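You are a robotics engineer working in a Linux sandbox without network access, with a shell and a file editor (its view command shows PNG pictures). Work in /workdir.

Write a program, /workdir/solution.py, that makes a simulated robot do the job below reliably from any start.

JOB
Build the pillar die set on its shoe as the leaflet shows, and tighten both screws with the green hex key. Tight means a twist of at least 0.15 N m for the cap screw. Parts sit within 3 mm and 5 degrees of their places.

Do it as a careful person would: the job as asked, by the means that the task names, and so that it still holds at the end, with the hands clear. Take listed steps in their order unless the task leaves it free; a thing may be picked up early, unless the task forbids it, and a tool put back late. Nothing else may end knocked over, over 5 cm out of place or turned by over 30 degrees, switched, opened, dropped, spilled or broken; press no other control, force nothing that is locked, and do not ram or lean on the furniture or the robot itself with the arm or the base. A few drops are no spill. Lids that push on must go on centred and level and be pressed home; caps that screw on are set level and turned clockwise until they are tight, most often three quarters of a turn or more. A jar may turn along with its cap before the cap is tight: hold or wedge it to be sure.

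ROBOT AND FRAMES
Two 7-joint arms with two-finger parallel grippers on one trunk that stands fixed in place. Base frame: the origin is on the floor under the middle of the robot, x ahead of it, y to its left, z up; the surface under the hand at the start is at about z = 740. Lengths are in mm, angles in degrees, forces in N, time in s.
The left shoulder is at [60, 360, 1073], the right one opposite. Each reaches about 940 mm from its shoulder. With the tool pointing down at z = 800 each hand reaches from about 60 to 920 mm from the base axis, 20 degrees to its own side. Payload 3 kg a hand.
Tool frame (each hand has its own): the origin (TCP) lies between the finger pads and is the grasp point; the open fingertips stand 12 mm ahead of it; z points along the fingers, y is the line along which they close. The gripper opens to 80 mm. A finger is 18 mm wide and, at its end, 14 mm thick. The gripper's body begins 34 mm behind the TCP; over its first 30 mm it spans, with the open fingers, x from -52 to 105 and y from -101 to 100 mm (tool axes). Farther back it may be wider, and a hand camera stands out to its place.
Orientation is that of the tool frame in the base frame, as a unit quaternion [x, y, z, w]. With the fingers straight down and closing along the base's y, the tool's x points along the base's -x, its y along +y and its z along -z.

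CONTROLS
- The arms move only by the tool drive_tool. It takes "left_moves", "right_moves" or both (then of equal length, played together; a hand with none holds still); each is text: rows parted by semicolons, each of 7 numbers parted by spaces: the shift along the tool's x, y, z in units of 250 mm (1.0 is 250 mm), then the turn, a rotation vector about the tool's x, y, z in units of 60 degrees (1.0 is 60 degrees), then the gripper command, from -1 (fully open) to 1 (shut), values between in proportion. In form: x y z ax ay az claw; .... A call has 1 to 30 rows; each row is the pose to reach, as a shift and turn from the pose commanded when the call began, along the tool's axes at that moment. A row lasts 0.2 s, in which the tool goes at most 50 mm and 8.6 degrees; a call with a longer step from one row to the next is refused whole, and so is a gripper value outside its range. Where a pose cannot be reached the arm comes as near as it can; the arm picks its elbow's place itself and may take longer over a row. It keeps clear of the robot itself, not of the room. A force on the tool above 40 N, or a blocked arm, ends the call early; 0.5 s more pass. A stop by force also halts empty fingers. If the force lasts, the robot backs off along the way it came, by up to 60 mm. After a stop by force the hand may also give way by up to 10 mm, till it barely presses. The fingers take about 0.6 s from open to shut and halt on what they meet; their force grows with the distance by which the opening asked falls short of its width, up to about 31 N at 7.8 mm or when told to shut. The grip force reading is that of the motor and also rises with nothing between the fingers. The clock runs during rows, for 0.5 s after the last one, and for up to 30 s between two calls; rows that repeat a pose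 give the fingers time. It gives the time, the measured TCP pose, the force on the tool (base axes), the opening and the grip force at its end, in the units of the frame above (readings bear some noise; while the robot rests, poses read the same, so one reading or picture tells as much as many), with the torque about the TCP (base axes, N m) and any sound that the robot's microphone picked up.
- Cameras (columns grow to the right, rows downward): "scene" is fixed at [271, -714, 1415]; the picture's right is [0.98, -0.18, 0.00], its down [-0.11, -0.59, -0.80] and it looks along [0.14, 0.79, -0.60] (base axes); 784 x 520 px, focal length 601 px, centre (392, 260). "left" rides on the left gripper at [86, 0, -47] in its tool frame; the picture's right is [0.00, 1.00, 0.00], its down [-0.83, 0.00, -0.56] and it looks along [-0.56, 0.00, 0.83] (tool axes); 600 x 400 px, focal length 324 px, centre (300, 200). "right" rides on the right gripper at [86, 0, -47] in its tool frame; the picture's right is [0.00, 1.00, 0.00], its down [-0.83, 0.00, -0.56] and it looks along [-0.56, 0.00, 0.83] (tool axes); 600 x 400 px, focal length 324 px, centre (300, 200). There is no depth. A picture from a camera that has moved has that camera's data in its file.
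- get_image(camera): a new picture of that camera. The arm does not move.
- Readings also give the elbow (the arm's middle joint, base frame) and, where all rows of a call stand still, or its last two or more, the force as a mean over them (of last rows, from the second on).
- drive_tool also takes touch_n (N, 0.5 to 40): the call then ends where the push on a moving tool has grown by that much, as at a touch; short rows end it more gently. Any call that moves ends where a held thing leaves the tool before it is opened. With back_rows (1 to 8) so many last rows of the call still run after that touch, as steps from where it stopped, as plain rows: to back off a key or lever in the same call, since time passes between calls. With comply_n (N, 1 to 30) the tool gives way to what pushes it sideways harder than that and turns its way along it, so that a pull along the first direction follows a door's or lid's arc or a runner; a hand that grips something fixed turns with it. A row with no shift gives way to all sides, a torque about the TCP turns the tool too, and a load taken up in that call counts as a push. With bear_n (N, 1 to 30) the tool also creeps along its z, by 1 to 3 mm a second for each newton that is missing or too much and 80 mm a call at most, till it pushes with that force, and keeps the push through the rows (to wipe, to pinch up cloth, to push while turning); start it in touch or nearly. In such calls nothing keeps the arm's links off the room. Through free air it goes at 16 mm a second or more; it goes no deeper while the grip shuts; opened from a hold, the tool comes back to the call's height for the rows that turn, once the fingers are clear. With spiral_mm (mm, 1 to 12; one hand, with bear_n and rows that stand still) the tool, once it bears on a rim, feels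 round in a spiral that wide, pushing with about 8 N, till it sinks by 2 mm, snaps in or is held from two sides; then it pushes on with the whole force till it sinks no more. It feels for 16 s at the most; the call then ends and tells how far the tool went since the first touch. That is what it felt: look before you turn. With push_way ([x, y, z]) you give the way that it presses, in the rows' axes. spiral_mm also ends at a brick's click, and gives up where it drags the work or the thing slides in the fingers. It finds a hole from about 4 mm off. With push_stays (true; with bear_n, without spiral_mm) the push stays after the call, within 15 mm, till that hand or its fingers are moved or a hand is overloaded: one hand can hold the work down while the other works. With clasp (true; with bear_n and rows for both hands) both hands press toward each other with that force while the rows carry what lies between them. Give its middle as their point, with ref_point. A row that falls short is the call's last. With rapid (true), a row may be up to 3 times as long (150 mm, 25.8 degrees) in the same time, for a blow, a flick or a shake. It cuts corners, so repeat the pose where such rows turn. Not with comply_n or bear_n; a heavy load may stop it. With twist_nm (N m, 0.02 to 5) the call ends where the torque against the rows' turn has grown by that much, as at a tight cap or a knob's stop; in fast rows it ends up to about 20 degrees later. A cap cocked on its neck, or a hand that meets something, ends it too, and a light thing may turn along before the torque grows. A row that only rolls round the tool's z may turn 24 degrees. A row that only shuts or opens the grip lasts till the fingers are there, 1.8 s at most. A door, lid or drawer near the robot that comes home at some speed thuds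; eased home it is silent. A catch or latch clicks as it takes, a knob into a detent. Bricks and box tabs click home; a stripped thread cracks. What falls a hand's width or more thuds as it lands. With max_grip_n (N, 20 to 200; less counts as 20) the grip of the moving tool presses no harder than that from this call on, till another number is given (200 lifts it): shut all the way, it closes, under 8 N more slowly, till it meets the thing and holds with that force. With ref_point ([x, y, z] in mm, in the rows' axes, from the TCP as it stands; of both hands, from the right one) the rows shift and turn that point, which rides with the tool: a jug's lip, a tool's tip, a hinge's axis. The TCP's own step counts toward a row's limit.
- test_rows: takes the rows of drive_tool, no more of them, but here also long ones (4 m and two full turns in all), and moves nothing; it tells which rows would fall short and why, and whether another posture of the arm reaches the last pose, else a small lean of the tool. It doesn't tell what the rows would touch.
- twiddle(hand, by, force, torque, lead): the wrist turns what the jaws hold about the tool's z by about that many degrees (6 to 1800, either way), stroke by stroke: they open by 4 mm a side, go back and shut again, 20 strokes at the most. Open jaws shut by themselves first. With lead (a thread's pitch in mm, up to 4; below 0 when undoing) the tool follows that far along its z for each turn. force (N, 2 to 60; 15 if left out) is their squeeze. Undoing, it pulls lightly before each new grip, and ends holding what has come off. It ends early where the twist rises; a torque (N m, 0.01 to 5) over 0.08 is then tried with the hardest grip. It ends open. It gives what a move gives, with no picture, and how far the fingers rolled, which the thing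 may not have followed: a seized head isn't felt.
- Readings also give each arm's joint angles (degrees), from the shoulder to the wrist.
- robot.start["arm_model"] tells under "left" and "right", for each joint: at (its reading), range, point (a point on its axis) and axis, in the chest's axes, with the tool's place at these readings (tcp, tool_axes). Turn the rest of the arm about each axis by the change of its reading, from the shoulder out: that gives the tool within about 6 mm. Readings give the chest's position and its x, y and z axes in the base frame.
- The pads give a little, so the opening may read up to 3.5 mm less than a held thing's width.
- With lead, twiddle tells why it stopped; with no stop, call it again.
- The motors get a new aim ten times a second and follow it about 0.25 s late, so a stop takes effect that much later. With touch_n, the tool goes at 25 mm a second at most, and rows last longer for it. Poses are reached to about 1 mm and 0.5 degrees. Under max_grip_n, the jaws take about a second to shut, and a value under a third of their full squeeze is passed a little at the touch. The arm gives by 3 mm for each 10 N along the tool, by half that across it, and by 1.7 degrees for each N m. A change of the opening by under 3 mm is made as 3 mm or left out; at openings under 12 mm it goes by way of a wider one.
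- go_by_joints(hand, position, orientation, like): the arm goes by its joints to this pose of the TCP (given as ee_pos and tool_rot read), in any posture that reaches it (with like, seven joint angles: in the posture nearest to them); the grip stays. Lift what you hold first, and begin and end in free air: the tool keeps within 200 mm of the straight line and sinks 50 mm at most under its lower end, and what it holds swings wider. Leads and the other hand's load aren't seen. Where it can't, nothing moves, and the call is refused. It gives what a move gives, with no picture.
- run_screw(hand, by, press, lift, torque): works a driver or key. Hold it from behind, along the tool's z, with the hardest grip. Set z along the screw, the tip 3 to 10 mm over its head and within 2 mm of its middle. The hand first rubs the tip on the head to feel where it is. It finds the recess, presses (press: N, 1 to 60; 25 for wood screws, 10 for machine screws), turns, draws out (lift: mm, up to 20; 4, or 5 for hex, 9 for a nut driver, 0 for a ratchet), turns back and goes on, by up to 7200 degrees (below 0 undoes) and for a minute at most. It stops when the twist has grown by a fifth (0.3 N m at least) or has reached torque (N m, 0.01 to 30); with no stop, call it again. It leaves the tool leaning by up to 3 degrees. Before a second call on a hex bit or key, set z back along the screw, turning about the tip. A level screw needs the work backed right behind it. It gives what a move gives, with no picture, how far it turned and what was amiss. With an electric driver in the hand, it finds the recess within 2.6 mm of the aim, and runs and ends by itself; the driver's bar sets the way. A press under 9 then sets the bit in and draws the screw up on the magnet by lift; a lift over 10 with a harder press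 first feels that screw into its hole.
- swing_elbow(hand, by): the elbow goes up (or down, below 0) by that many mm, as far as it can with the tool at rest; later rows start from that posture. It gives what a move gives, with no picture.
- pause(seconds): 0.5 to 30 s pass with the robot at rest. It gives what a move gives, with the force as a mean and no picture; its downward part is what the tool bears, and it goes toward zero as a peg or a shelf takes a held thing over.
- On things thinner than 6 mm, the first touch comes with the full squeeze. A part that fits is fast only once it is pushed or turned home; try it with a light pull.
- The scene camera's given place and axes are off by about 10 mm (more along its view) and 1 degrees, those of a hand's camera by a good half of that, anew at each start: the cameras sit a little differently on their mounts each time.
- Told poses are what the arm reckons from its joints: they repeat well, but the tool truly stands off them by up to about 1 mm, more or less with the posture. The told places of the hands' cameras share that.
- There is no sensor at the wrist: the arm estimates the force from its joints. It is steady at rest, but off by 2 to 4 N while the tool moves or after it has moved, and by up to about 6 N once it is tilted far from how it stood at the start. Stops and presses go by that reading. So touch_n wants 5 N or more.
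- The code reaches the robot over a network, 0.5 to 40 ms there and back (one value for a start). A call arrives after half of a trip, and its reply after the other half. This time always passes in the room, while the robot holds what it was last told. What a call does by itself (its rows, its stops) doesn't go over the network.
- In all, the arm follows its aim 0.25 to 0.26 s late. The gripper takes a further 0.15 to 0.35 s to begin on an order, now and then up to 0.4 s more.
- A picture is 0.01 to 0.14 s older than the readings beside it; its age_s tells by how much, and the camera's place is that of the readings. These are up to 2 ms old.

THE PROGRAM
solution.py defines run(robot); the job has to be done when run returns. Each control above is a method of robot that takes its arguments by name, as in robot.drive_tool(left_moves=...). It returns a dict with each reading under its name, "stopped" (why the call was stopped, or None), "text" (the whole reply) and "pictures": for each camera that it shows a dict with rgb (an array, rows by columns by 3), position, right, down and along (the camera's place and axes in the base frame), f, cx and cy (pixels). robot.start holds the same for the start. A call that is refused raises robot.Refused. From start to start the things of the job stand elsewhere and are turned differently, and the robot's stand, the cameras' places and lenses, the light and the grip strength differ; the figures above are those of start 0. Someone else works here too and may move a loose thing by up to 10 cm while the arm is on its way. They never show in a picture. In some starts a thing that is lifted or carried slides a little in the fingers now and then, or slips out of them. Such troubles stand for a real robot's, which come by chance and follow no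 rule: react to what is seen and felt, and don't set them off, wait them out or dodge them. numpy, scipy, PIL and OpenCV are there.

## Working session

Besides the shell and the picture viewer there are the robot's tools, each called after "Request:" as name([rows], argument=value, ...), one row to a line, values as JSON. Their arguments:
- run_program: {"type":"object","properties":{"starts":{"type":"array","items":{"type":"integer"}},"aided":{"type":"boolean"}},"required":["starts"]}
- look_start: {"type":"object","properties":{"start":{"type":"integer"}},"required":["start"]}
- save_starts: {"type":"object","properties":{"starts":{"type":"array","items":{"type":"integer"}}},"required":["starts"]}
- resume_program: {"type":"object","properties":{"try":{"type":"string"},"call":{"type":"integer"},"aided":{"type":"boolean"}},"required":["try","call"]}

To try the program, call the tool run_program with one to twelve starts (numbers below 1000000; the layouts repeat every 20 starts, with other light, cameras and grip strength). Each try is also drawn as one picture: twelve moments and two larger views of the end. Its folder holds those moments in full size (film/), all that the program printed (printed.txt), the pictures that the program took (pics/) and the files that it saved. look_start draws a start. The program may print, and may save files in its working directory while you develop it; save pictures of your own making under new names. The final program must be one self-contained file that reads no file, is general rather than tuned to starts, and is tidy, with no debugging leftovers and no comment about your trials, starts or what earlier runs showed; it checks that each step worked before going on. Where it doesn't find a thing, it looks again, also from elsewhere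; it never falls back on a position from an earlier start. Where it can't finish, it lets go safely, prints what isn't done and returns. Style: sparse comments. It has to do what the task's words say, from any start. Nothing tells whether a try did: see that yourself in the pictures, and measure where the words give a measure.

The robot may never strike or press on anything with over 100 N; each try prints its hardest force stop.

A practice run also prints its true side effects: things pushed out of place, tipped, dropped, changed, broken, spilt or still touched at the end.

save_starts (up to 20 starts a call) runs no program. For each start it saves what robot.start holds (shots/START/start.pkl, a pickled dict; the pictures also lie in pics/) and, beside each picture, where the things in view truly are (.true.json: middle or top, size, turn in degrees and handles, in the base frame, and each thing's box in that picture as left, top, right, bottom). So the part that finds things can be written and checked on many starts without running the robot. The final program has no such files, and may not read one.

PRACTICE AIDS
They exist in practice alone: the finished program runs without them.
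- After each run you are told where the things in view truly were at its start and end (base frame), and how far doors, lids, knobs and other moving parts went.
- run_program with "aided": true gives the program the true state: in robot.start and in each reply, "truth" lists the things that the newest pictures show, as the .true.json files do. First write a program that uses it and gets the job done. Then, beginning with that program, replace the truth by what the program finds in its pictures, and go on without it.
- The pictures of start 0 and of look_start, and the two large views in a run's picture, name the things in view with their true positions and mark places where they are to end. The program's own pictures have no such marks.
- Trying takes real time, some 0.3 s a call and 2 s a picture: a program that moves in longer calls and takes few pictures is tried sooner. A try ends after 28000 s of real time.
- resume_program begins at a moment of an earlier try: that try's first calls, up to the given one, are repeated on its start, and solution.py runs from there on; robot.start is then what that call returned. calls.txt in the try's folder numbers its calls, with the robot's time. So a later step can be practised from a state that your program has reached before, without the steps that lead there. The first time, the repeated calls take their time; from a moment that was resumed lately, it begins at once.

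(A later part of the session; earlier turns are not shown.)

```bash
cd /workdir/dev; cat src/44_scene.py src/46_plan.py
```

```text
# ---------------------------------------------------------------- what is known of the table

RACKS = Shape(*BOARD.solids[1:], step=4)
RACK_SEATS = {DOWEL: [pose([RACK_X, y, 23.5]) for y in (143, 177)], PILLAR: [pose([RACK_X, y, 57]) for y in (217, 262)],
              KEY: [shifted(turn(Z, 90), [RACK_X, KEY_Y, 66])]}


def leaflet_in(search):
    """The leaflet's pose, by the white edge on which it stands."""
    x, y = np.mgrid[100:460:4, -520:521:4]
    total, count = search.mean('white', np.stack([x, y, 0 * x + TABLE], -1), search.views)
    white, guesses = (total / (count + 0.3)).astype(np.float32), []
    u, v = np.mgrid[-160:161:4, -240:241:4]
    for yaw in range(-36, 37, 2):
        behind, along, _ = apply(turn(Z, -yaw), np.stack([u, v, 0 * u], -1)).transpose(2, 0, 1)
        edge = np.sign(behind) * (np.abs(behind) < 20) * (np.abs(along) < 210)
        response = cv2.filter2D(white, -1, (2 * edge / np.abs(edge).sum()).astype(np.float32), borderType=cv2.BORDER_CONSTANT) * (x > 140)
        guesses.append((response.max(), shifted(turn(Z, yaw), [x.flat[response.argmax()] - 6, y.flat[response.argmax()], TABLE])))
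    contrast, foot = max(guesses, key=first)
    note('leaflet', contrast, foot[:3, 3], heading(foot[:3, 0]))  # dev
    return [(LEAFLET, foot @ turn(Y, 33))] if contrast > 0.25 else []


class Scene:
    """Keeps track of the parts, and looks for those whose place isn't known."""

    def __init__(self, cell):
        self.cell = cell
        self.shoe = pose([*SHOE_AT, 0])
        self.leaflet = []
        self.parts = [Part(kind) for kind in (KEY, PILLAR, PILLAR, DOWEL, DOWEL, TOP_PLATE, SPRING, SPRING, BRIDGE, BUSH, BUSH,
                                              SHANK_PLATE, DIE_PLATE, PUNCH, SCREW, SCREW, BUTTON)]
        self.key = self.parts[0]

    def assembly(self, without=None):
        return [(SHOE, self.shoe)] + [(p.kind.shape, p.pose) for p in self.parts if p.fitted and p is not without]

    def loose(self, without=None):
        return [(p.kind.shape, p.pose) for p in self.parts if p.pose is not None and not p.fitted and p is not without]

    def things(self, without=None):
        return [(RACKS, np.eye(4)), (NEST, np.eye(4))] + self.leaflet + self.assembly(without) + self.loose(without)

    def guides(self, step):
        return [p for p in self.parts if p.fitted and p.kind is step.guide and (not p.kind.round or p.pose[1, 3] * step.y >= 0)]

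    def relief(self, without=None):
        return Relief([(BOARD, np.eye(4))] + self.things(without))

    def update(self):
        self.cell.relief = self.relief()

    def refit(self, views, newcomers=(), sinking=None):
        """Fits the assembly's parts and some new bodies (shape, pose, prior) to the views; gives the new bodies' poses."""
        fitted = [p for p in self.parts if p.fitted]
        free = [(p.kind.shape, p.pose, stiffness([0.5, 0.5, 0.6 if p is sinking else 0.1], 1 if p.kind.round else 0.5))
                for p in fitted]
        fixed = [(SHOE, self.shoe), (BOARD, np.eye(4))]
        poses = adjust(views, [*newcomers, *free], fixed, [(NEST, np.eye(4))] + self.loose(), (4, 3, 2, 2, 2))
        note('   refit', [(p.kind.name[-6:], round(gap(p.pose, T)[0], 1), round(gap(p.pose, T)[1], 1)) for p, T in zip(fitted, poses[len(newcomers):]) if max(gap(p.pose, T)) > 0.7])  # dev
        sketch(views, [(b[0], T) for b, T in zip([*newcomers, *free], poses)] + fixed)  # dev
        for part, T in zip(fitted, poses[len(newcomers):]):
            part.pose = T
        return poses[:len(newcomers)]

    def forget(self, part):
        part.last, part.pose = part.pose, None
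        part.fitted = part.sought = part.missed = False
        self.update()

    def search(self, views, part):
        return Search(views, self.things(part), self.relief(part))

    def survey(self, arm, calibrating=False):
        """Pictures of the arm's half of the table."""
        self.cell.park(self.cell.other(arm))
        views = []
        for distance in (290, 350, 420):
            for pitch in (32, 0, 8, -8, 16) if calibrating else (16,):
                views += self.cell.look(arm, np.array([[-10.0, 0, 10]]), [distance], views, pitches=(pitch,))
            if not calibrating or calibrate(arm, views):
                break
        else:
            raise Lost(f'the {arm.side} camera could not be calibrated')
        outer = []
        for x, y in ((-100, 140), (70, 150), (60, 280), (-100, 280)):
            outer += self.cell.look(arm, np.array([[x, y * arm.sign, 10.0]]), [310], outer)
        if calibrating:
            calibrate(arm, views + outer)
            balance(arm, views + outer)
        return views + outer

    def set_up(self):
        overview = find_board(self.cell)
        views = self.survey(self.cell.arms[0], True) + self.survey(self.cell.arms[1], True)
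        overview.relocate()
        self.leaflet = leaflet_in(Search(views + [overview], self.things(), None))
        self.shoe = fit(SHOE, self.shoe, views, stiffness([2, 2, 0.01], [0.01, 0.01, 1]), [(NEST, np.eye(4))], (3, 2, 2))[0]
        for part in self.parts:
            self.spot(part, views)
        self.update()

    def spot(self, part, views, middle=(0, 0), reach=(270, 420)):
        """Looks for a loose part in the views, first where it should be; tells whether it is there."""
        search = self.search(views, part)
        taken = [p.pose for p in self.parts if p is not part and p.pose is not None]
        for seat in RACK_SEATS.get(part.kind, ()):
            if all(gap(seat, T)[0] > 8 for T in taken) and (np.abs(seat[:2, 3] - middle) <= reach).all():
                merit, T = search.seated(part.kind, seat)
                if merit > LIKELY:
                    note('racked', part.kind.name, round(merit, 2), T[:3, 3], angle(T[:3, 2], Z).round(1))  # dev
                    part.pose = T
                    return True
        merit, T = search.find(part.kind, middle, reach, [] if part.last is None else [part.last])
        note('spot', part.kind.name, round(merit, 2), None if T is None else (T[:3, 3], angle(T[:3, 2], Z).round(1)), [v.index for v in views])  # dev
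        part.pose = T if merit > LIKELY else None
        return part.pose is not None

    def close_views(self, point, distance, count):
        arm = self.cell.nearer(point)
        points, views = point + 12 * np.vstack([np.eye(3), -np.eye(3)[:2]]), []
        for _ in range(count):
            views += self.cell.look(arm, points, [distance], views, self.things())
        return views

    def hunt(self, part):
        """Looks for a part near where it was, then all over. One that was only missed in a view counts as still there if it is nowhere else."""
        views, near = [], np.zeros(2) if part.last is None else part.last[:2, 3]
        part.sought = True
        if part.last is not None:
            views = self.close_views(np.r_[near, 10], 300, 3)
            self.review(views)
            self.spot(part, views, near, (180, 180))
        for arm in sorted(self.cell.arms, key=lambda arm: -arm.sign * near[1]):
            if part.pose is None:
                views += self.survey(arm)
                self.review(views)
                self.spot(part, views)
        for x, y in ((-120, 430), (100, 430), (-120, -430), (100, -430), (190, 0), (-170, 0), (0, 580), (0, -580)):
            if part.pose is None:
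                self.spot(part, self.close_views(np.array([x, y, 0.0]), 330, 2), (x, y), (200, 200))
        part.missed &= part.pose is None
        if part.missed:
            part.pose = part.last
        self.update()

    def review(self, views, without=None):
        """Forgets the loose parts that the views should show and don't; tells whether there were any."""
        gone = [p for p in self.parts if p.pose is not None and not (p.fitted or p.missed or p is without)
                and Search(views, self.things(p), None).absent(p.kind, p.pose)]
        for part in gone:
            note('absent', part.kind.name, part.pose[:3, 3], [v.index for v in views])  # dev
            self.forget(part)
            part.missed = True
        return bool(gone)

    def loose_ones(self, kind):
        """The unfitted parts of a kind, after a look for all parts whose places aren't known."""
        while lost := [p for p in self.parts if p.pose is None and not p.sought]:
            self.hunt(lost[0])
        spare = [p for p in self.parts if p.kind is kind and not p.fitted]
        if all(p.pose is None for p in spare):
            self.hunt(spare[0])
        if all(p.pose is None for p in spare):
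            raise Lost(f'the {kind.name} was not found')
        return [p for p in spare if p.pose is not None]
# ---------------------------------------------------------------- choosing grips

ACROSS, ALONG, AXIAL = turn(Z, 90) @ DOWN, DOWN, turn(X, 90) @ DOWN

# Where the pads may take a part: the way they close, the middle between them, the width, a cost.
SITES = {
    DOWEL: [(ALONG, z * Z, 10, 0) for z in (17, 11, 0)],
    PILLAR: [(ALONG, z * Z, 16, 0) for z in (46, 34, 18, 0)],
    DIE_PLATE: [(ACROSS, y * Y, 52, abs(y) / 12) for y in (0, -16, 16)] + [(AXIAL, 18 * X, 12, 3)],
    BUTTON: [(ALONG, z * Z, 21.6, 0) for z in (6, 0)] + [(AXIAL, 0 * Z, 20, 3)],
    BRIDGE: [(ACROSS, [0, y, 5.6], 28, abs(y) / 20) for y in (0, -14, 14, -27, 27)] + [(ALONG, 5.6 * Z, 76, 1.5)]
            + [(AXIAL, y * Y, 18, 3) for y in (-27, 27)],
    SPRING: [(ALONG, z * Z, 30, 0) for z in (19, 12, 0)] + [(AXIAL, 0 * Z, 50, 3)],
    BUSH: [(ALONG, z * Z, 23.6, 0) for z in (10, 4)] + [(ALONG, -12.5 * Z, 30.5, 1.5), (AXIAL, 0 * Z, 30, 3)],
    TOP_PLATE: [(ACROSS, y * Y, 52, abs(y) / 8) for y in (0, -16, 16)] + [(AXIAL, 18 * X, 14, 3)],
    PUNCH: [(ALONG, 18.2 * Z, 17.8, 0), (ALONG, 0 * Z, 11.6, 0.5), (ALONG, -8 * Z, 11.6, 1), (AXIAL, 0 * Z, 45, 3)],
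    SHANK_PLATE: [(ACROSS, [0, y, -12], 30, abs(y) / 14) for y in (0, -20, 20)] + [(ALONG, -12 * Z, 76, 2.5)]
                 + [(way, 9 * Z, 20, 1.5) for way in (ACROSS, ALONG)],
    SCREW: [(ALONG, 10 * Z, 12.9, 0), (ALONG, -6 * Z, 7.2, 2), (AXIAL, 0 * Z, 28, 3)],
    KEY: [(ACROSS, 42.4 * Z, 16, 0), (ALONG, 42.4 * Z, 71, 1), (ALONG, 8 * Z, 6.4, 2)],
}
OFFSETS = (0, 2), (0, 6.5), (0, 9), (0, 12.5), (-5, 5), (5, 5), (-6, 8), (6, 8)
PAD = np.array([(x, 0, z) for x in np.arange(-8.5, 9) for z in np.arange(-7.5, 12)])
FINGERTIPS = FINGER_SKIN[FINGER_SKIN[:, 2] > -35]


@dataclass
class Grip:
    """The tool's pose in the part's frame. The jaws may come down aside of it and push the part over as they close."""
    tool: np.ndarray
    width: float
    cost: float
    aside: float = 0


@dataclass
class Reach:
    """A way for an arm to stand at a part: the tool's pose, the part's, the joints, and how far the jaws may open."""
    cost: float
    tool: np.ndarray = None
    part: np.ndarray = None
    joints: np.ndarray = None
    opening: float = 0


@dataclass
class Plan:
    cost: float
    arm: Arm = None
    grip: Grip = None
    pick: Reach = None
    place: Reach = None


def fingers_at(width):
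    return np.vstack([apply(F, FINGERTIPS) for F in finger_poses(width)])


def spread(poses, points):
    return points @ poses[:, :3, :3].transpose(0, 2, 1) + poses[:, None, :3, 3]


@functools.cache
def grips(kind):
    found = []
    for way, point, width, cost in SITES[kind]:
        for roll, (x, z) in itertools.product(range(-180, 180, 6), OFFSETS):
            T = shifted(way, point) @ turn(Y, roll) @ pose([-x, 0, -z])
            distances = np.max([kind.shape.distance(apply(T, PAD + side * width / 2 * Y)) for side in (-1, 1)], axis=0)
            touch = PAD[distances < max(distances.min(), 0) + 0.12]
            span = np.linalg.norm(np.ptp(touch, axis=0)) if distances.min() < 0.8 else 0
            if (span > 5.5 and kind.shape.distance(apply(T, fingers_at(width))).min() > -0.6
                    and kind.shape.distance(apply(T, HAND_SKIN[HAND_SKIN[:, 2] > -115])).min() > 4):
                lever = np.linalg.norm(apply(T, touch.mean(0)) - kind.weight_at)
                depth = np.minimum(9 - np.abs(touch[:, 0]), 12 - touch[:, 2]).max()
                found.append(Grip(T, width, cost + 14 / span + 4 / depth - 0.5 + abs(touch[:, 0].mean()) / 8 + 0.2 * lever / span))
    return found + [Grip(g.tool, g.width, g.cost + 2, aside) for g in found for aside in (-7, 7) if not kind.round and g.width < 56]


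def pinches(kind, place):
    """Grips on any two opposite sides of a part as it lies; they serve to get it out of a tight place."""
    points, found = apply(place, skin(kind.shape, max(kind.shape.radius / 14, 1.2))), []
    low, high = points[:, 2].min(), points[:, 2].max()
    for yaw, tilt in itertools.product(range(0, 180, 10), (0, -12, 12, -26, 26)):
        R = turn(Z, yaw) @ turn(Y, tilt) @ DOWN
        for x, tips in itertools.product(np.linspace(-1, 1, 19) * (kind.shape.radius + 2), np.arange(high - 4, max(low, high - 20), -1.5)):
            T = shifted(R, np.r_[place[:2, 3] + x * unit(R[:2, 0]), tips + 12 * -R[2, 2] + 9 * abs(R[2, 0])])
            local = apply(inv(T), points)
            outside = np.maximum(np.abs(local[:, 0]) - 9, local[:, 2] - 12)
            held = local[outside < -1]
            width = np.ptp(held[:, 1]) if len(held) > 20 else 0
            if 5 < width < 72 and np.ptp(local[outside < 1, 1]) < width + 1.2:
                a, b = held[held[:, 1] < held[:, 1].min() + 0.6], held[held[:, 1] > held[:, 1].max() - 0.6]
                skew = np.maximum(np.maximum(a.min(0) - b.max(0), b.min(0) - a.max(0)), 0)[::2].max() / width
                middle = (a.mean(0) + b.mean(0)) / 2
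                lever = np.linalg.norm(apply(T, middle)[:2] - apply(place, kind.weight_at)[:2])
                cost = 2 + 10 * skew + lever / 8 + 6 / max(12 - middle[2], 1) + 4 / max(9 - abs(middle[0]), 1)
                found += [Grip(inv(place) @ T @ pose(middle * Y) @ turn(Z, flip), width, cost) for flip in (0, 180) if skew < 0.25]
    return found


def tilt_cost(tools):
    tilt, slant = np.degrees(np.arccos(np.clip(-tools[..., 2, 2], -1, 1))), np.degrees(np.arcsin(np.abs(tools[..., 2, 1]).clip(0, 1)))
    return np.where((tilt < 62) & (slant < 32), (tilt / 36) ** 2 + (slant / 20) ** 2, np.inf)


def crowding(relief, tools, width, aside):
    """For each tool pose, a cost for how little room the gripper has there, and the jaws' opening."""
    cost, openings, left = np.full(len(tools), np.inf), np.zeros(len(tools)), np.arange(len(tools))
    for penalty, play, margin in ((3.5, 2.5, 1), (1.2, 4, 2), (0, 7, 4)):
        opening = min(width + 2 * (play + abs(aside)), 80)
        for points, beside, above in ((fingers_at(opening), margin, 1.2), (HAND_SKIN, margin + 5, margin + 2), (fingers_at(width), 1, 1.2)):
            left = left[relief.headroom(spread(tools[left], points), beside) > above]
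        cost[left], openings[left] = penalty, opening
    return cost, openings


def reaches(cell, arms, relief, places, extra, grip, weight, bound, aside=0):
    """For each arm the cheapest way to hold the grip with the part at one of the places."""
    tools = places @ grip.tool @ pose(aside * Y)
    cost = extra + weight * tilt_cost(tools)
    some = np.flatnonzero(cost < bound)
    penalty, openings = crowding(relief, tools[some], grip.width, aside)
    cost, best = cost[some] + penalty, {arm: Reach(bound) for arm in arms}
    for k, arm in itertools.product(np.argsort(cost)[:40], arms):
        if cost[k] + 0.3 < best[arm].cost:
            joints, strain = cell.posture(arm, tools[some[k]], moving=0.3)
            total = cost[k] + strain + cell.misgivings(arm, tools[some[k]])
            if total < best[arm].cost and (lifted := arm.follow(joints, raised(tools[some[k]], 200))) is not None:
                total += max(arm.linkage.strain(lifted).clip(max=12) - 4, 0)
                best[arm] = min(best[arm], Reach(total, tools[some[k]], places[some[k]], joints, openings[k]), key=lambda reach: reach.cost)
    return best


def plan_move(cell, relief, starts, choice, places, extra, bound, weight=1.3, spared=None):
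    """The cheapest grip that takes a part from one of the starts to one of the places, each of which has an extra cost."""
    floors = [(g.cost + tilt_cost(starts @ g.tool).min(), (extra + weight * tilt_cost(places @ g.tool)).min(), g) for g in choice]
    best, idle = Plan(bound), [arm for arm in cell.arms if arm.load is None and arm is not spared]
    for to_pick, to_place, grip in sorted(floors, key=lambda floor: floor[0] + floor[1]):
        if to_pick + to_place + 0.8 > best.cost:
            break
        picks = reaches(cell, idle, relief, starts, grip.cost, grip, 1, best.cost - to_place - 0.4, grip.aside)
        arms = [arm for arm in idle if picks[arm].tool is not None]
        if arms:
            for arm, place in reaches(cell, arms, relief, places, extra, grip, weight, best.cost - min(picks[a].cost for a in arms)).items():
                if place.tool is not None and picks[arm].cost + place.cost < best.cost:
                    best = Plan(picks[arm].cost + place.cost, arm, grip, picks[arm], place)
    return best if best.arm else None


def free_spots(relief, near, count=5):
    """Level places on the board with the most room round them."""
    flat = (relief.height == 0).astype(np.uint8)
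    room = cv2.distanceTransform((relief.height <= 0).astype(np.uint8), cv2.DIST_L2, 5)
    x, y = np.mgrid[:flat.shape[0], :flat.shape[1]] + relief.ORIGIN[:, None, None]
    worth = (np.minimum(room, 70) - np.hypot(x - near[0], y - near[1]) / 25) * (cv2.distanceTransform(flat, cv2.DIST_L2, 5) > 42)
    spots = []
    while len(spots) < count and worth.max() > 0:
        spots.append(np.array([x.flat[worth.argmax()], y.flat[worth.argmax()], 0.0]))
        worth[np.hypot(x - spots[-1][0], y - spots[-1][1]) < 35] = 0
    return spots


def grounded(kind, T):
    return pose(-Z * (kind.shape.corners @ T[2, :3]).min(), T[:3, :3])


def leaning(kind, rest):
    """Turns in which the part may be let go so that it comes to that rest, with their costs."""
    corners = apply(rest, kind.shape.corners)
    foot = corners[corners[:, 2] < corners[:, 2].min() + 0.3] - apply(rest, kind.weight_at)
    sides = (Y, foot[:, 0].max()), (-Y, -foot[:, 0].min()), (X, -foot[:, 1].min()), (-X, foot[:, 1].max())
    return [(rest, 0)] + [(turn(axis, lean) @ rest, lean / 8) for axis, side in sides for lean in (6, 12, 18)
                          if lean <= 0.45 * np.degrees(np.arctan2(side, -foot[0, 2]))]
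```

```bash
cd /workdir/dev; cat src/48_steps.py src/50_job.py
```

```text
# ---------------------------------------------------------------- the leaflet's steps

@dataclass(eq=False)
class Step:
    """A part goes into or over its guide. Entry and seat are heights of its centre; it may be let go up to drop above the seat."""
    kind: Kind
    guide: Kind
    y: float
    entry: float
    seat: float
    drop: float
    part: Part = None
    socket: float = 0
    tight: bool = False

    def __str__(self):
        return self.kind.name + (' on the left' if self.y > 0 else ' on the right' if self.y < 0 else '')


def leaflet_steps():
    rows = ((DOWEL, None, DOWEL_Y, 44.5, 30.5, 6), (DIE_PLATE, DOWEL, 0, 59, 28, 6), (BUTTON, DIE_PLATE, 0, 44, 32, 6),
            (BRIDGE, DOWEL, 0, 62, 43, 6), (PILLAR, None, PILLAR_Y, 78, 59, 6), (SPRING, PILLAR, PILLAR_Y, 140, 47, 40),
            (BUSH, PILLAR, PILLAR_Y, 130, 87, 24), (TOP_PLATE, PILLAR, 0, 122, 85, 6), (PUNCH, TOP_PLATE, 0, 114.5, 78.5, 22),
            (SHANK_PLATE, TOP_PLATE, 0, 119.5, 111, 3), (SCREW, SHANK_PLATE, DOWEL_Y, 120, 105, 6))
    return [Step(kind, guide, side, *heights) for kind, guide, y, *heights in rows for side in sorted({y, -y}, reverse=True)]


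HOLDER = Step(KEY, None, 0, 85, 66, 3)


def at_height(T, z):
    return shifted(T, T[:3, 2] * (z - T[2, 3]) / T[2, 2])


def way_in(scene, step, z):
    """The part's pose, by its guides as they were measured, when its centre is at that height."""
    if step.kind is KEY:
        return at_height(RACK_SEATS[KEY][0], z)
    guides = [p.pose for p in scene.guides(step)] or [scene.shoe]
    if step.guide is None or not step.guide.round:
        along = guides[0][:3, 1] * np.sign(guides[0][1, 1])
        return at_height(pose(guides[0][:3, 3] + step.y * along, swing(Y, along * [1, 1, 0])[:3, :3]), z)
    if len(guides) == 1:
        return at_height(pose(guides[0][:3, 3], swing(Z, guides[0][:3, 2])[:3, :3]), z)
    a, b = sorted((at_height(T, z + step.kind.bottom)[:3, 3] for T in guides), key=lambda p: p[1])
    return at_height(shifted(swing(Y, b - a), (a + b) / 2), z)


def plan_fitting(scene, step, relief, starts, bound):
    drops = np.linspace(0, step.drop, int(step.drop / 4) + 2)
    turns = [S for S in step.kind.symmetries() if S[2, 2] > 0]
    places = np.array([way_in(scene, step, step.seat + drop) @ S for drop in drops for S in turns])
    extra = np.repeat(drops * (0.05 + 0.9 / step.drop), len(turns))
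    return plan_move(scene.cell, relief, alike(step.kind, starts), grips(step.kind), places, extra, bound)


def alike(kind, poses):
    return (np.reshape(poses, (-1, 1, 4, 4)) @ kind.symmetries()).reshape(-1, 4, 4)


def onward_costs(scene, step, relief, places, worst=15):
    """What it would cost to fit the part from each of the places; inf where it has no room."""
    room = relief.headroom(spread(places, step.kind.skin), 8) > -0.5
    costs = np.where(room, worst, np.inf)
    plan = room.any() and plan_fitting(scene, step, relief, places[room][::5], worst)
    for k in np.flatnonzero(room) if plan else ():
        pick = reaches(scene.cell, [plan.arm], relief, alike(step.kind, places[k]), plan.grip.cost, plan.grip, 1, worst - plan.place.cost)
        costs[k] = pick[plan.arm].cost + plan.place.cost
    return costs


def plan_setting_down(scene, step, part, bound):
    """A move to a free place on the board from which the part is easier to fit. Its cost includes the fitting."""
    relief, kind, places, extra = scene.relief(part), part.kind, [], []
    frames = np.array([shifted(turn(Z, yaw), spot) for spot in free_spots(relief, part.pose[:3, 3]) for yaw in range(0, 360, 30)])
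    start, present = max(itertools.product(alike(kind, part.pose), kind.rests), key=lambda pair: pair[0][2, :3] @ pair[1][2, :3])
    for rest in kind.rests if len(frames) else ():
        if rest is present or kind.steady(rest):
            onward = onward_costs(scene, step, relief, frames @ grounded(kind, rest))
            as_it_lies = [(rest @ swing(start[2, :3], rest[2, :3]), 2.5)] if rest is present else []
            for T, cost in leaning(kind, rest) + as_it_lies:
                places.append(frames @ grounded(kind, T))
                extra.append(onward + cost + np.arange(len(frames)) / 100)
    if places:
        places, extra = np.concatenate(places), np.concatenate(extra)
        plan = plan_move(scene.cell, relief, alike(kind, start), grips(kind), places, extra, bound, 1)
        bound = plan.cost - 2 if plan else bound
        return bound > 14 and plan_move(scene.cell, relief, start[None], pinches(kind, start), places, extra, bound, 1) or plan


def plan_getting_rid(scene, arm):
    """Where the arm can put down what it holds: at rest if the grip allows, else as it is held."""
    part, relief = arm.load, scene.cell.relief
    frames = np.array([shifted(turn(Z, yaw), spot) for spot in free_spots(relief, arm.tool[:3, 3]) for yaw in range(0, 360, 30)])
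    turns = [(rest @ S, 0) for rest in part.kind.rests if part.kind.steady(rest) for S in part.kind.symmetries(30)]
    turns.append((arm.tool @ part.in_hand, 8))
    places = np.concatenate([frames @ shifted(grounded(part.kind, T), 2 * Z) for T, _ in turns]) if len(frames) else np.zeros((0, 4, 4))
    grip, extra = Grip(inv(part.in_hand), arm.width, 0), np.repeat([cost for _, cost in turns], len(frames))
    place = reaches(scene.cell, [arm], relief, places, extra, grip, 1, 30)[arm]
    return None if place.tool is None else Plan(place.cost, arm, grip, None, place)


def plan_push(scene, part, length=55):
    """A stroke of the shut jaws that slides a part with no room round it toward open ground: the arm, its start, the shift."""
    relief, points = scene.relief(part), apply(part.pose, skin(part.kind.shape, 2.5))
    middle, tips, options = apply(part.pose, part.kind.weight_at), fingers_at(0), []
    room = cv2.distanceTransform((relief.height < points[:, 2].max()).astype(np.uint8), cv2.DIST_L2, 5)
    for way in (turn(Z, yaw) for yaw in range(0, 360, 15)):
        strokes, local = np.outer(np.linspace(0, length, 8), way[:3, 0]), apply(inv(way), points - middle * [1, 1, 0])
        if relief.headroom(points + strokes[:, None], -2).min() < -2.5:
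            continue
        gain = room[tuple((middle[:2] + strokes[-1, :2] - relief.ORIGIN).astype(int))]
        for yaw, tilt, aside in itertools.product(range(0, 360, 15), (0, -9, 9), (0, -8, 8)):
            R = turn(Z, yaw) @ turn(Y, tilt) @ DOWN
            ends = apply(R, tips[tips[:, 2] > -9])
            T = shifted(way @ shifted(R, [local[:, 0].min() - 4 - ends[:, 0].max(), aside, 0]), middle * [1, 1, 0])
            T = shifted(T, Z * (2 - relief.headroom(apply(T, tips) + strokes[:, None], 3).min()))
            met = (local[:, 2] > T[2, 3] + ends[:, 2].min()) & (np.abs(local[:, 1] - aside) < ends[:, 1].max() - 2)
            if met.mean() > 0.25 and relief.headroom(apply(T, HAND_SKIN) + strokes[:, None], 8).min() > 5:
                options.append((abs(tilt) / 20 - 3 * met.mean() - min(gain, 70) / 6, T, strokes[-1]))
    for _, T, stroke in sorted(options, key=first):
        strain, arm = min(((scene.cell.posture(arm, T)[1], arm) for arm in scene.cell.arms), key=first)
        if strain < 6:
            return arm, T, stroke


def plan_step(scene, step, parts):
    """Which of the parts to take and how, and whether that move fits it or only sets it down."""
    best, bound = None, 14
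    for part in parts:
        plan = plan_fitting(scene, step, scene.relief(part), part.pose, bound)
        if plan:
            best, bound = (part, plan, True), plan.cost
    bound = bound - 1.5 if best else 32
    for part in parts if bound > 6 else ():
        plan = plan_setting_down(scene, step, part, bound)
        if plan:
            best, bound = (part, plan, False), plan.cost
    return best
# ---------------------------------------------------------------- taking, fitting and putting down

class Fitter:
    def __init__(self, cell, scene):
        self.cell, self.scene = cell, scene

    def hover(self, arm, T, reach):
        self.cell.travel(arm, T, arm.follow(reach.joints, T))

    def grasp(self, part, plan, wary):
        arm, scene, shape = plan.arm, self.scene, part.kind.shape
        arm.jaws(plan.pick.opening)
        self.hover(arm, shifted(plan.pick.tool, 50 * Z), plan.pick)
        views = [arm.view(self.cell.other(arm).gripper())]
        others = [(BOARD, np.eye(4))] + scene.things(part)
        T = fit(shape, plan.pick.part, views, stiffness([2, 2, 0.5], [1.5, 1.5, 4]), others, (7, 5, 4, 3, 2, 2))[0]
        note('sighted', part.kind.name, round(support(shape, T, views, others), 2), twist_between(plan.pick.part, T) * [1, 1, 1, 57.3, 57.3, 57.3], views[0].index)  # dev
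        if wary and support(shape, T, views, others) < 0.3 or misfit(part.kind, T, plan.pick.part)[0] > 5:
            scene.forget(part)
            raise Trouble(f'the {part.kind.name} is not where it was')
        if wary and scene.review(views, part):
            raise Trouble(f'something has moved near the {part.kind.name}')
        goal = T @ inv(plan.pick.part) @ plan.pick.tool
        goal = shifted(goal, (plan.pick.tool[2, 3] - goal[2, 3]) / 2 * Z)
        scene.forget(part)
        stopped = arm.move(shifted(goal, 30 * Z), 15) or arm.move(shifted(goal, 5 * Z), 5, touch_n=7) or arm.move(goal, 1.5, touch_n=6)
        if stopped and arm.tool[2, 3] > goal[2, 3] + 2.5:
            raise Trouble(f'something is in the way at the {part.kind.name}')
        if stopped:
            arm.move(shifted(goal, (arm.tool[2, 3] + 0.5 - goal[2, 3]) * Z))
        arm.jaws(0)
        part.in_hand = inv(arm.tool) @ T
        part.in_hand[1, 3] = inv(plan.grip.tool)[1, 3]
        note('gripped', part.kind.name, 'want', round(plan.grip.width, 1), 'got', arm.width, 'off', twist_between(goal, arm.tool)[:3])  # dev
        arm.load = part
        return -4.5 < arm.width - plan.grip.width < 2.5 and arm.width > 2

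    def take(self, part, plan, wary):
        if not self.grasp(part, plan, wary) or plan.arm.shift(22 * Z, 6):
            self.let_go(plan.arm, plan.pick.opening, 0)
            self.scene.forget(part)
            raise Trouble(f'the {part.kind.name} could not be lifted')

    def let_go(self, arm, opening, rise):
        part, arm.load = arm.load, None
        part.pose = arm.tool @ part.in_hand
        arm.jaws(max(opening, arm.width + 5))
        arm.rest()
        arm.shift(12 * Z, 4)
        arm.shift(rise * Z, 25)

    def watch(self, arm, points, earlier):
        """A view of the points from the other hand, from the side."""
        return self.cell.look(self.cell.other(arm), points, (205, 250, 310), earlier, self.scene.assembly() + arm.gripper(),
                              (-36, -24, -12, 0), partner=arm)

    def gauge(self, arm, views):
        """Measures how the part sits in the hand, and where its guides stand; gives the change in mm and degrees."""
        part, scene = arm.load, self.scene
        shape, around = part.kind.shape, scene.assembly()
        prior = stiffness([2, 0.8, 2], [1, 3, 1], arm.tool)

        def tried(x, z, roll):
            T = arm.tool @ shifted(turn(Y, roll), [x, 0, z]) @ part.in_hand
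            T = fit(shape, T, views, prior, around, (8, 6, 4, 3, 2))[0]
            return support(shape, T, views, around), T

        best = tried(0, 0, 0)
        note('   in hand', round(best[0], 2), twist_between(part.in_hand, inv(arm.tool) @ best[1]) * [1, 1, 1, 57.3, 57.3, 57.3])  # dev
        if best[0] < 0.55:
            others = [tried(*start) for start in itertools.product((-5, 0, 5), (-5, 0, 5, 10), (-24, -10, 0, 10, 24))]
            best = max([(best[0] + 0.07, best[1])] + others, key=first)
        T, = scene.refit(views, [(shape, best[1], prior)])
        note('   gauged', [round(support(shape, T, [v], around), 2) for v in views], twist_between(part.in_hand, inv(arm.tool) @ T) * [1, 1, 1, 57.3, 57.3, 57.3], [round(float(v.camera[:3, 2] @ arm.tool[:3, 1]), 2) for v in views], [int(v.project(T[:3, 3])[1]) for v in views])  # dev
        change = misfit(part.kind, part.in_hand, inv(arm.tool) @ T)
        part.in_hand = inv(arm.tool) @ T
        return change

    def insert(self, step, part, plan):
        arm, scene, cell = plan.arm, self.scene, self.cell
        watcher, release = cell.other(arm), plan.place.part[2, 3]
        spin = inv(way_in(scene, step, release)) @ plan.place.part

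        def tool_at(z):
            return way_in(scene, step, z) @ spin @ inv(part.in_hand)

        def height():
            return (arm.tool @ part.in_hand)[2, 3]

        def both_views():
            return [arm.view()] + [watcher.view(arm.gripper()) for _ in side]

        self.hover(arm, tool_at(step.entry + 20), plan.place)
        arm.bound_for = [plan.place.joints, arm.joints]
        own = [arm.view()]
        mouth = apply(way_in(scene, step, step.entry), part.kind.skin[part.kind.skin[:, 2] < part.kind.bottom + 12])
        side = self.watch(arm, np.vstack([mouth, mouth + 20 * Z])[::3], own)
        change = self.gauge(arm, own + side)
        for attempt in range(4):
            arm.move(tool_at(step.entry + 7), 10, touch_n=8)
            if attempt or max(change) > 2.5:
                self.gauge(arm, both_views())
            arm.move(tool_at(step.entry + 3), 4, touch_n=8)
            room = cell.relief.headroom(apply(tool_at(release), np.vstack([fingers_at(arm.width), HAND_SKIN])), 1)
            lowest = max(release + max(1.2 - room, 0), step.seat)
            if arm.move(tool_at(lowest), 2.5, touch_n=7) and attempt and height() > lowest + 3:
                note('   stopped at', round(height(), 1))  # dev
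                arm.feel_for_hole(9, 4)
                note('   spiralled', arm.said.splitlines()[-4:])  # dev
            note('lowered', step, 'to', round(height(), 1), 'aim', round(lowest, 1), 'F', arm.force, 'off', twist_between(tool_at(height()), arm.tool)[:2])  # dev
            if height() < min(lowest + 3, step.entry - 1) or attempt and height() < step.entry - 6:
                break
        else:
            raise Trouble(f'the {step} does not go in')
        self.let_go(arm, plan.place.opening, step.entry - step.seat + 15)
        views = both_views()
        arm.bound_for = []
        if not self.confirm(step, part, views):
            raise Trouble(f'the {step} is not on its seat')

    def confirm(self, step, part, views):
        """Tells whether the part has come to its seat; takes more views where these leave a doubt."""
        scene, shape, seat = self.scene, part.kind.shape, way_in(self.scene, step, step.seat)
        around, prior = scene.assembly() + [(BOARD, np.eye(4))], stiffness([0.8, 0.8, 2], 1.5)
        part.last, part.pose = seat, None
        for enough in (0.45, 0.38):
            if enough < 0.45 or not views:
                self.cell.relief = Relief([(BOARD, np.eye(4)), (shape, way_in(scene, step, step.entry))] + scene.things())
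                views = views + scene.close_views(apply(seat, part.kind.top * Z), 190, 2)
            adjust(views, [], around, [(shape, seat)], (3, 2))
            starts = wobbles(part.kind, seat) + [way_in(scene, step, z) for z in np.arange(step.seat + 3, step.entry + 1, 3)]
            fits = [fit(shape, start, views, prior, around, (3, 3, 2))[0] for start in starts]
            tries = [(support(shape, T, views, around), T) for T in fits]
            merit, T = max(tries, key=lambda tried: tried[0] + 0.07 * is_seated(part.kind, tried[1], seat))
            note('confirm', step, round(merit, 2), T[:3, 3], 'lean', T[:2, 2] * 57.3, 'yaw', round(heading(T[:3, 0]), 1), 'profile', [(int(T[2, 3].round()), round(float(m), 2)) for m, T in tries[:5]])  # dev
            if seated := merit > enough and is_seated(part.kind, T, seat):
                part.pose, = scene.refit(views, [(shape, T, prior)])
                part.fitted, step.part = part is not scene.key, part
                break
        if not seated and merit > 0.55:
            part.pose = T
        scene.update()
        return seated

    def set_down(self, part, plan):
        arm = plan.arm
        self.hover(arm, shifted(plan.place.part @ inv(part.in_hand), 30 * Z), plan.place)
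        self.gauge(arm, [arm.view()])
        goal = plan.place.part @ inv(part.in_hand)
        goal = shifted(goal, Z * max(0.6 - apply(goal, fingers_at(plan.place.opening))[:, 2].min(), 0))
        if arm.move(shifted(goal, 4 * Z), 5, touch_n=7) or arm.move(goal, 1.5, touch_n=6):
            arm.shift(0.6 * Z)
        self.let_go(arm, plan.place.opening, 40)
        self.scene.forget(part)

    def push(self, part, arm, start, stroke):
        note('PUSH', part.kind.name, arm.side, start[:3, 3], stroke)  # dev
        arm.jaws(0)
        self.cell.travel(arm, shifted(start, 40 * Z))
        if not (arm.move(shifted(start, 15 * Z), 10) or arm.move(start, 2.5, touch_n=7)):
            arm.move(shifted(start, stroke), 4, touch_n=10)
            arm.move(shifted(arm.tool, -4 * unit(stroke)))
            part.pose = shifted(part.pose, stroke)
        arm.shift(50 * Z, 15)
        arm.jaws(80)
        self.scene.forget(part)

    def move_past_key(self, step, part):
        """The far hand holds the hex key up out of the way while the near one moves the part to open ground."""
        scene, key, plan = self.scene, self.scene.key, None
        stands = alike(KEY, key.pose)
        hold = plan_move(self.cell, scene.relief(key), stands, grips(KEY), stands, np.zeros(len(stands)), 20,
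                         spared=self.cell.nearer(part.pose[:3, 3]))
        if hold:
            note('HOLD KEY', show(hold))  # dev
            hold.place = hold.pick
            self.take(key, hold, False)
            try:
                self.cell.park(hold.arm)
                if plan := plan_setting_down(scene, step, part, 32):
                    note('PLAN past key', show(plan))  # dev
                    self.take(part, plan, False)
                    self.set_down(part, plan)
            finally:
                self.insert(HOLDER, key, hold)
        return plan is not None

    def free(self, step, part):
        """Gets a part out of a place where no grip has room."""
        key = self.scene.key
        by_key = part is not key and key.pose is not None and gap(key.pose, part.pose)[0] < 150
        if push := plan_push(self.scene, part):
            self.push(part, *push)
        elif not (by_key and self.move_past_key(step, part)):
            raise Lost(f'there is no room to take the {part.kind.name}')

    def square_up(self, step):
        """Draws the screwed-up plates back to the middle, where the tightening has pushed them round."""
        scene, plate = self.scene, step.part
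        home = shifted(scene.shoe, (plate.pose[2, 3] - scene.shoe[2, 3]) * Z)
        for _ in range(3):
            note('SQUARE', misfit(plate.kind, plate.pose, home), [(p.kind.name[-6:], p.pose[:3, 3]) for p in scene.parts if p.kind in (BUSH, TOP_PLATE, SCREW)])  # dev
            choice = [grip for grip in grips(plate.kind) if grip.width > 25 and not grip.aside]
            starts, was = alike(plate.kind, plate.pose), plate.pose
            plan = plan_move(self.cell, scene.relief(plate), starts, choice, starts, np.zeros(len(starts)), 14)
            if plan is None or max(misfit(plate.kind, was, home)) < 1.4:
                return
            try:
                gripped = self.grasp(plate, plan, False)
                back = turn(Z, 90 - (heading(was[:3, 0]) - heading(home[:3, 0]) + 90) % 180)
                change = shifted(back, home[:3, 3] - apply(back, was[:3, 3]))
                if gripped:
                    plan.arm.move(change @ plan.arm.tool, 0.7, touch_n=12)
                    for part in scene.parts:
                        if part.fitted and part.kind in (TOP_PLATE, PUNCH, SCREW):
                            part.pose = change @ part.pose
                    was = change @ was
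                self.let_go(plan.arm, plan.pick.opening, 40)
            except Trouble as trouble:
                note('TROUBLE', trouble)  # dev
                self.recover()
            plate.pose, plate.fitted = was, True
            scene.update()
            scene.refit(scene.close_views(was[:3, 3], 200, 2))

    def recover(self):
        """Brings both hands up into free air, empty."""
        for arm in self.cell.arms:
            arm.bound_for = []
            points = np.vstack([fingers_at(arm.width)] + ([apply(arm.load.in_hand, arm.load.kind.skin)] if arm.load else []))
            room = self.cell.relief.headroom(apply(arm.tool, points), 10)
            with contextlib.suppress(Trouble):
                if room < 60:
                    arm.shift(min(60 - room, 120) * Z, 10)
        for arm in self.cell.arms:
            for _ in range(3):
                with contextlib.suppress(Trouble):
                    if arm.load and (plan := plan_getting_rid(self.scene, arm)):
                        self.set_down(arm.load, plan)
            if arm.load:
                raise Lost(f'there is no place to put the {arm.load.kind.name} down')

    def build(self, step):
        self.cell.mishaps = []
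        for attempt in range(12):
            plan, lifted = None, False
            try:
                parts = self.scene.loose_ones(step.kind)
                choice = plan_step(self.scene, step, parts)
                if choice is None:
                    self.free(step, parts[attempt % len(parts)])
                    continue
                part, plan, fits = choice
                note('PLAN', step, part.pose[:3, 3], angle(part.pose[:3, 2], Z).round(), 'fit' if fits else 'SET DOWN', show(plan))  # dev
                self.take(part, plan, attempt < 3)
                lifted = True
                if fits:
                    return self.insert(step, part, plan)
                self.set_down(part, plan)
            except Trouble as trouble:
                note('TROUBLE', trouble)  # dev
                fell = lifted and fits and part.pose is None and plan.arm.load is None and plan.arm.claw > 0.9
                if plan and not fell:
                    self.cell.mishaps.append((plan.arm, plan.place.tool if lifted else plan.pick.tool))
                self.recover()
                if fell and gap(part.last, way_in(self.scene, step, step.seat))[0] < 150 and self.confirm(step, part, []):
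                    return
        raise Lost(f'the {step} would not go in')
```

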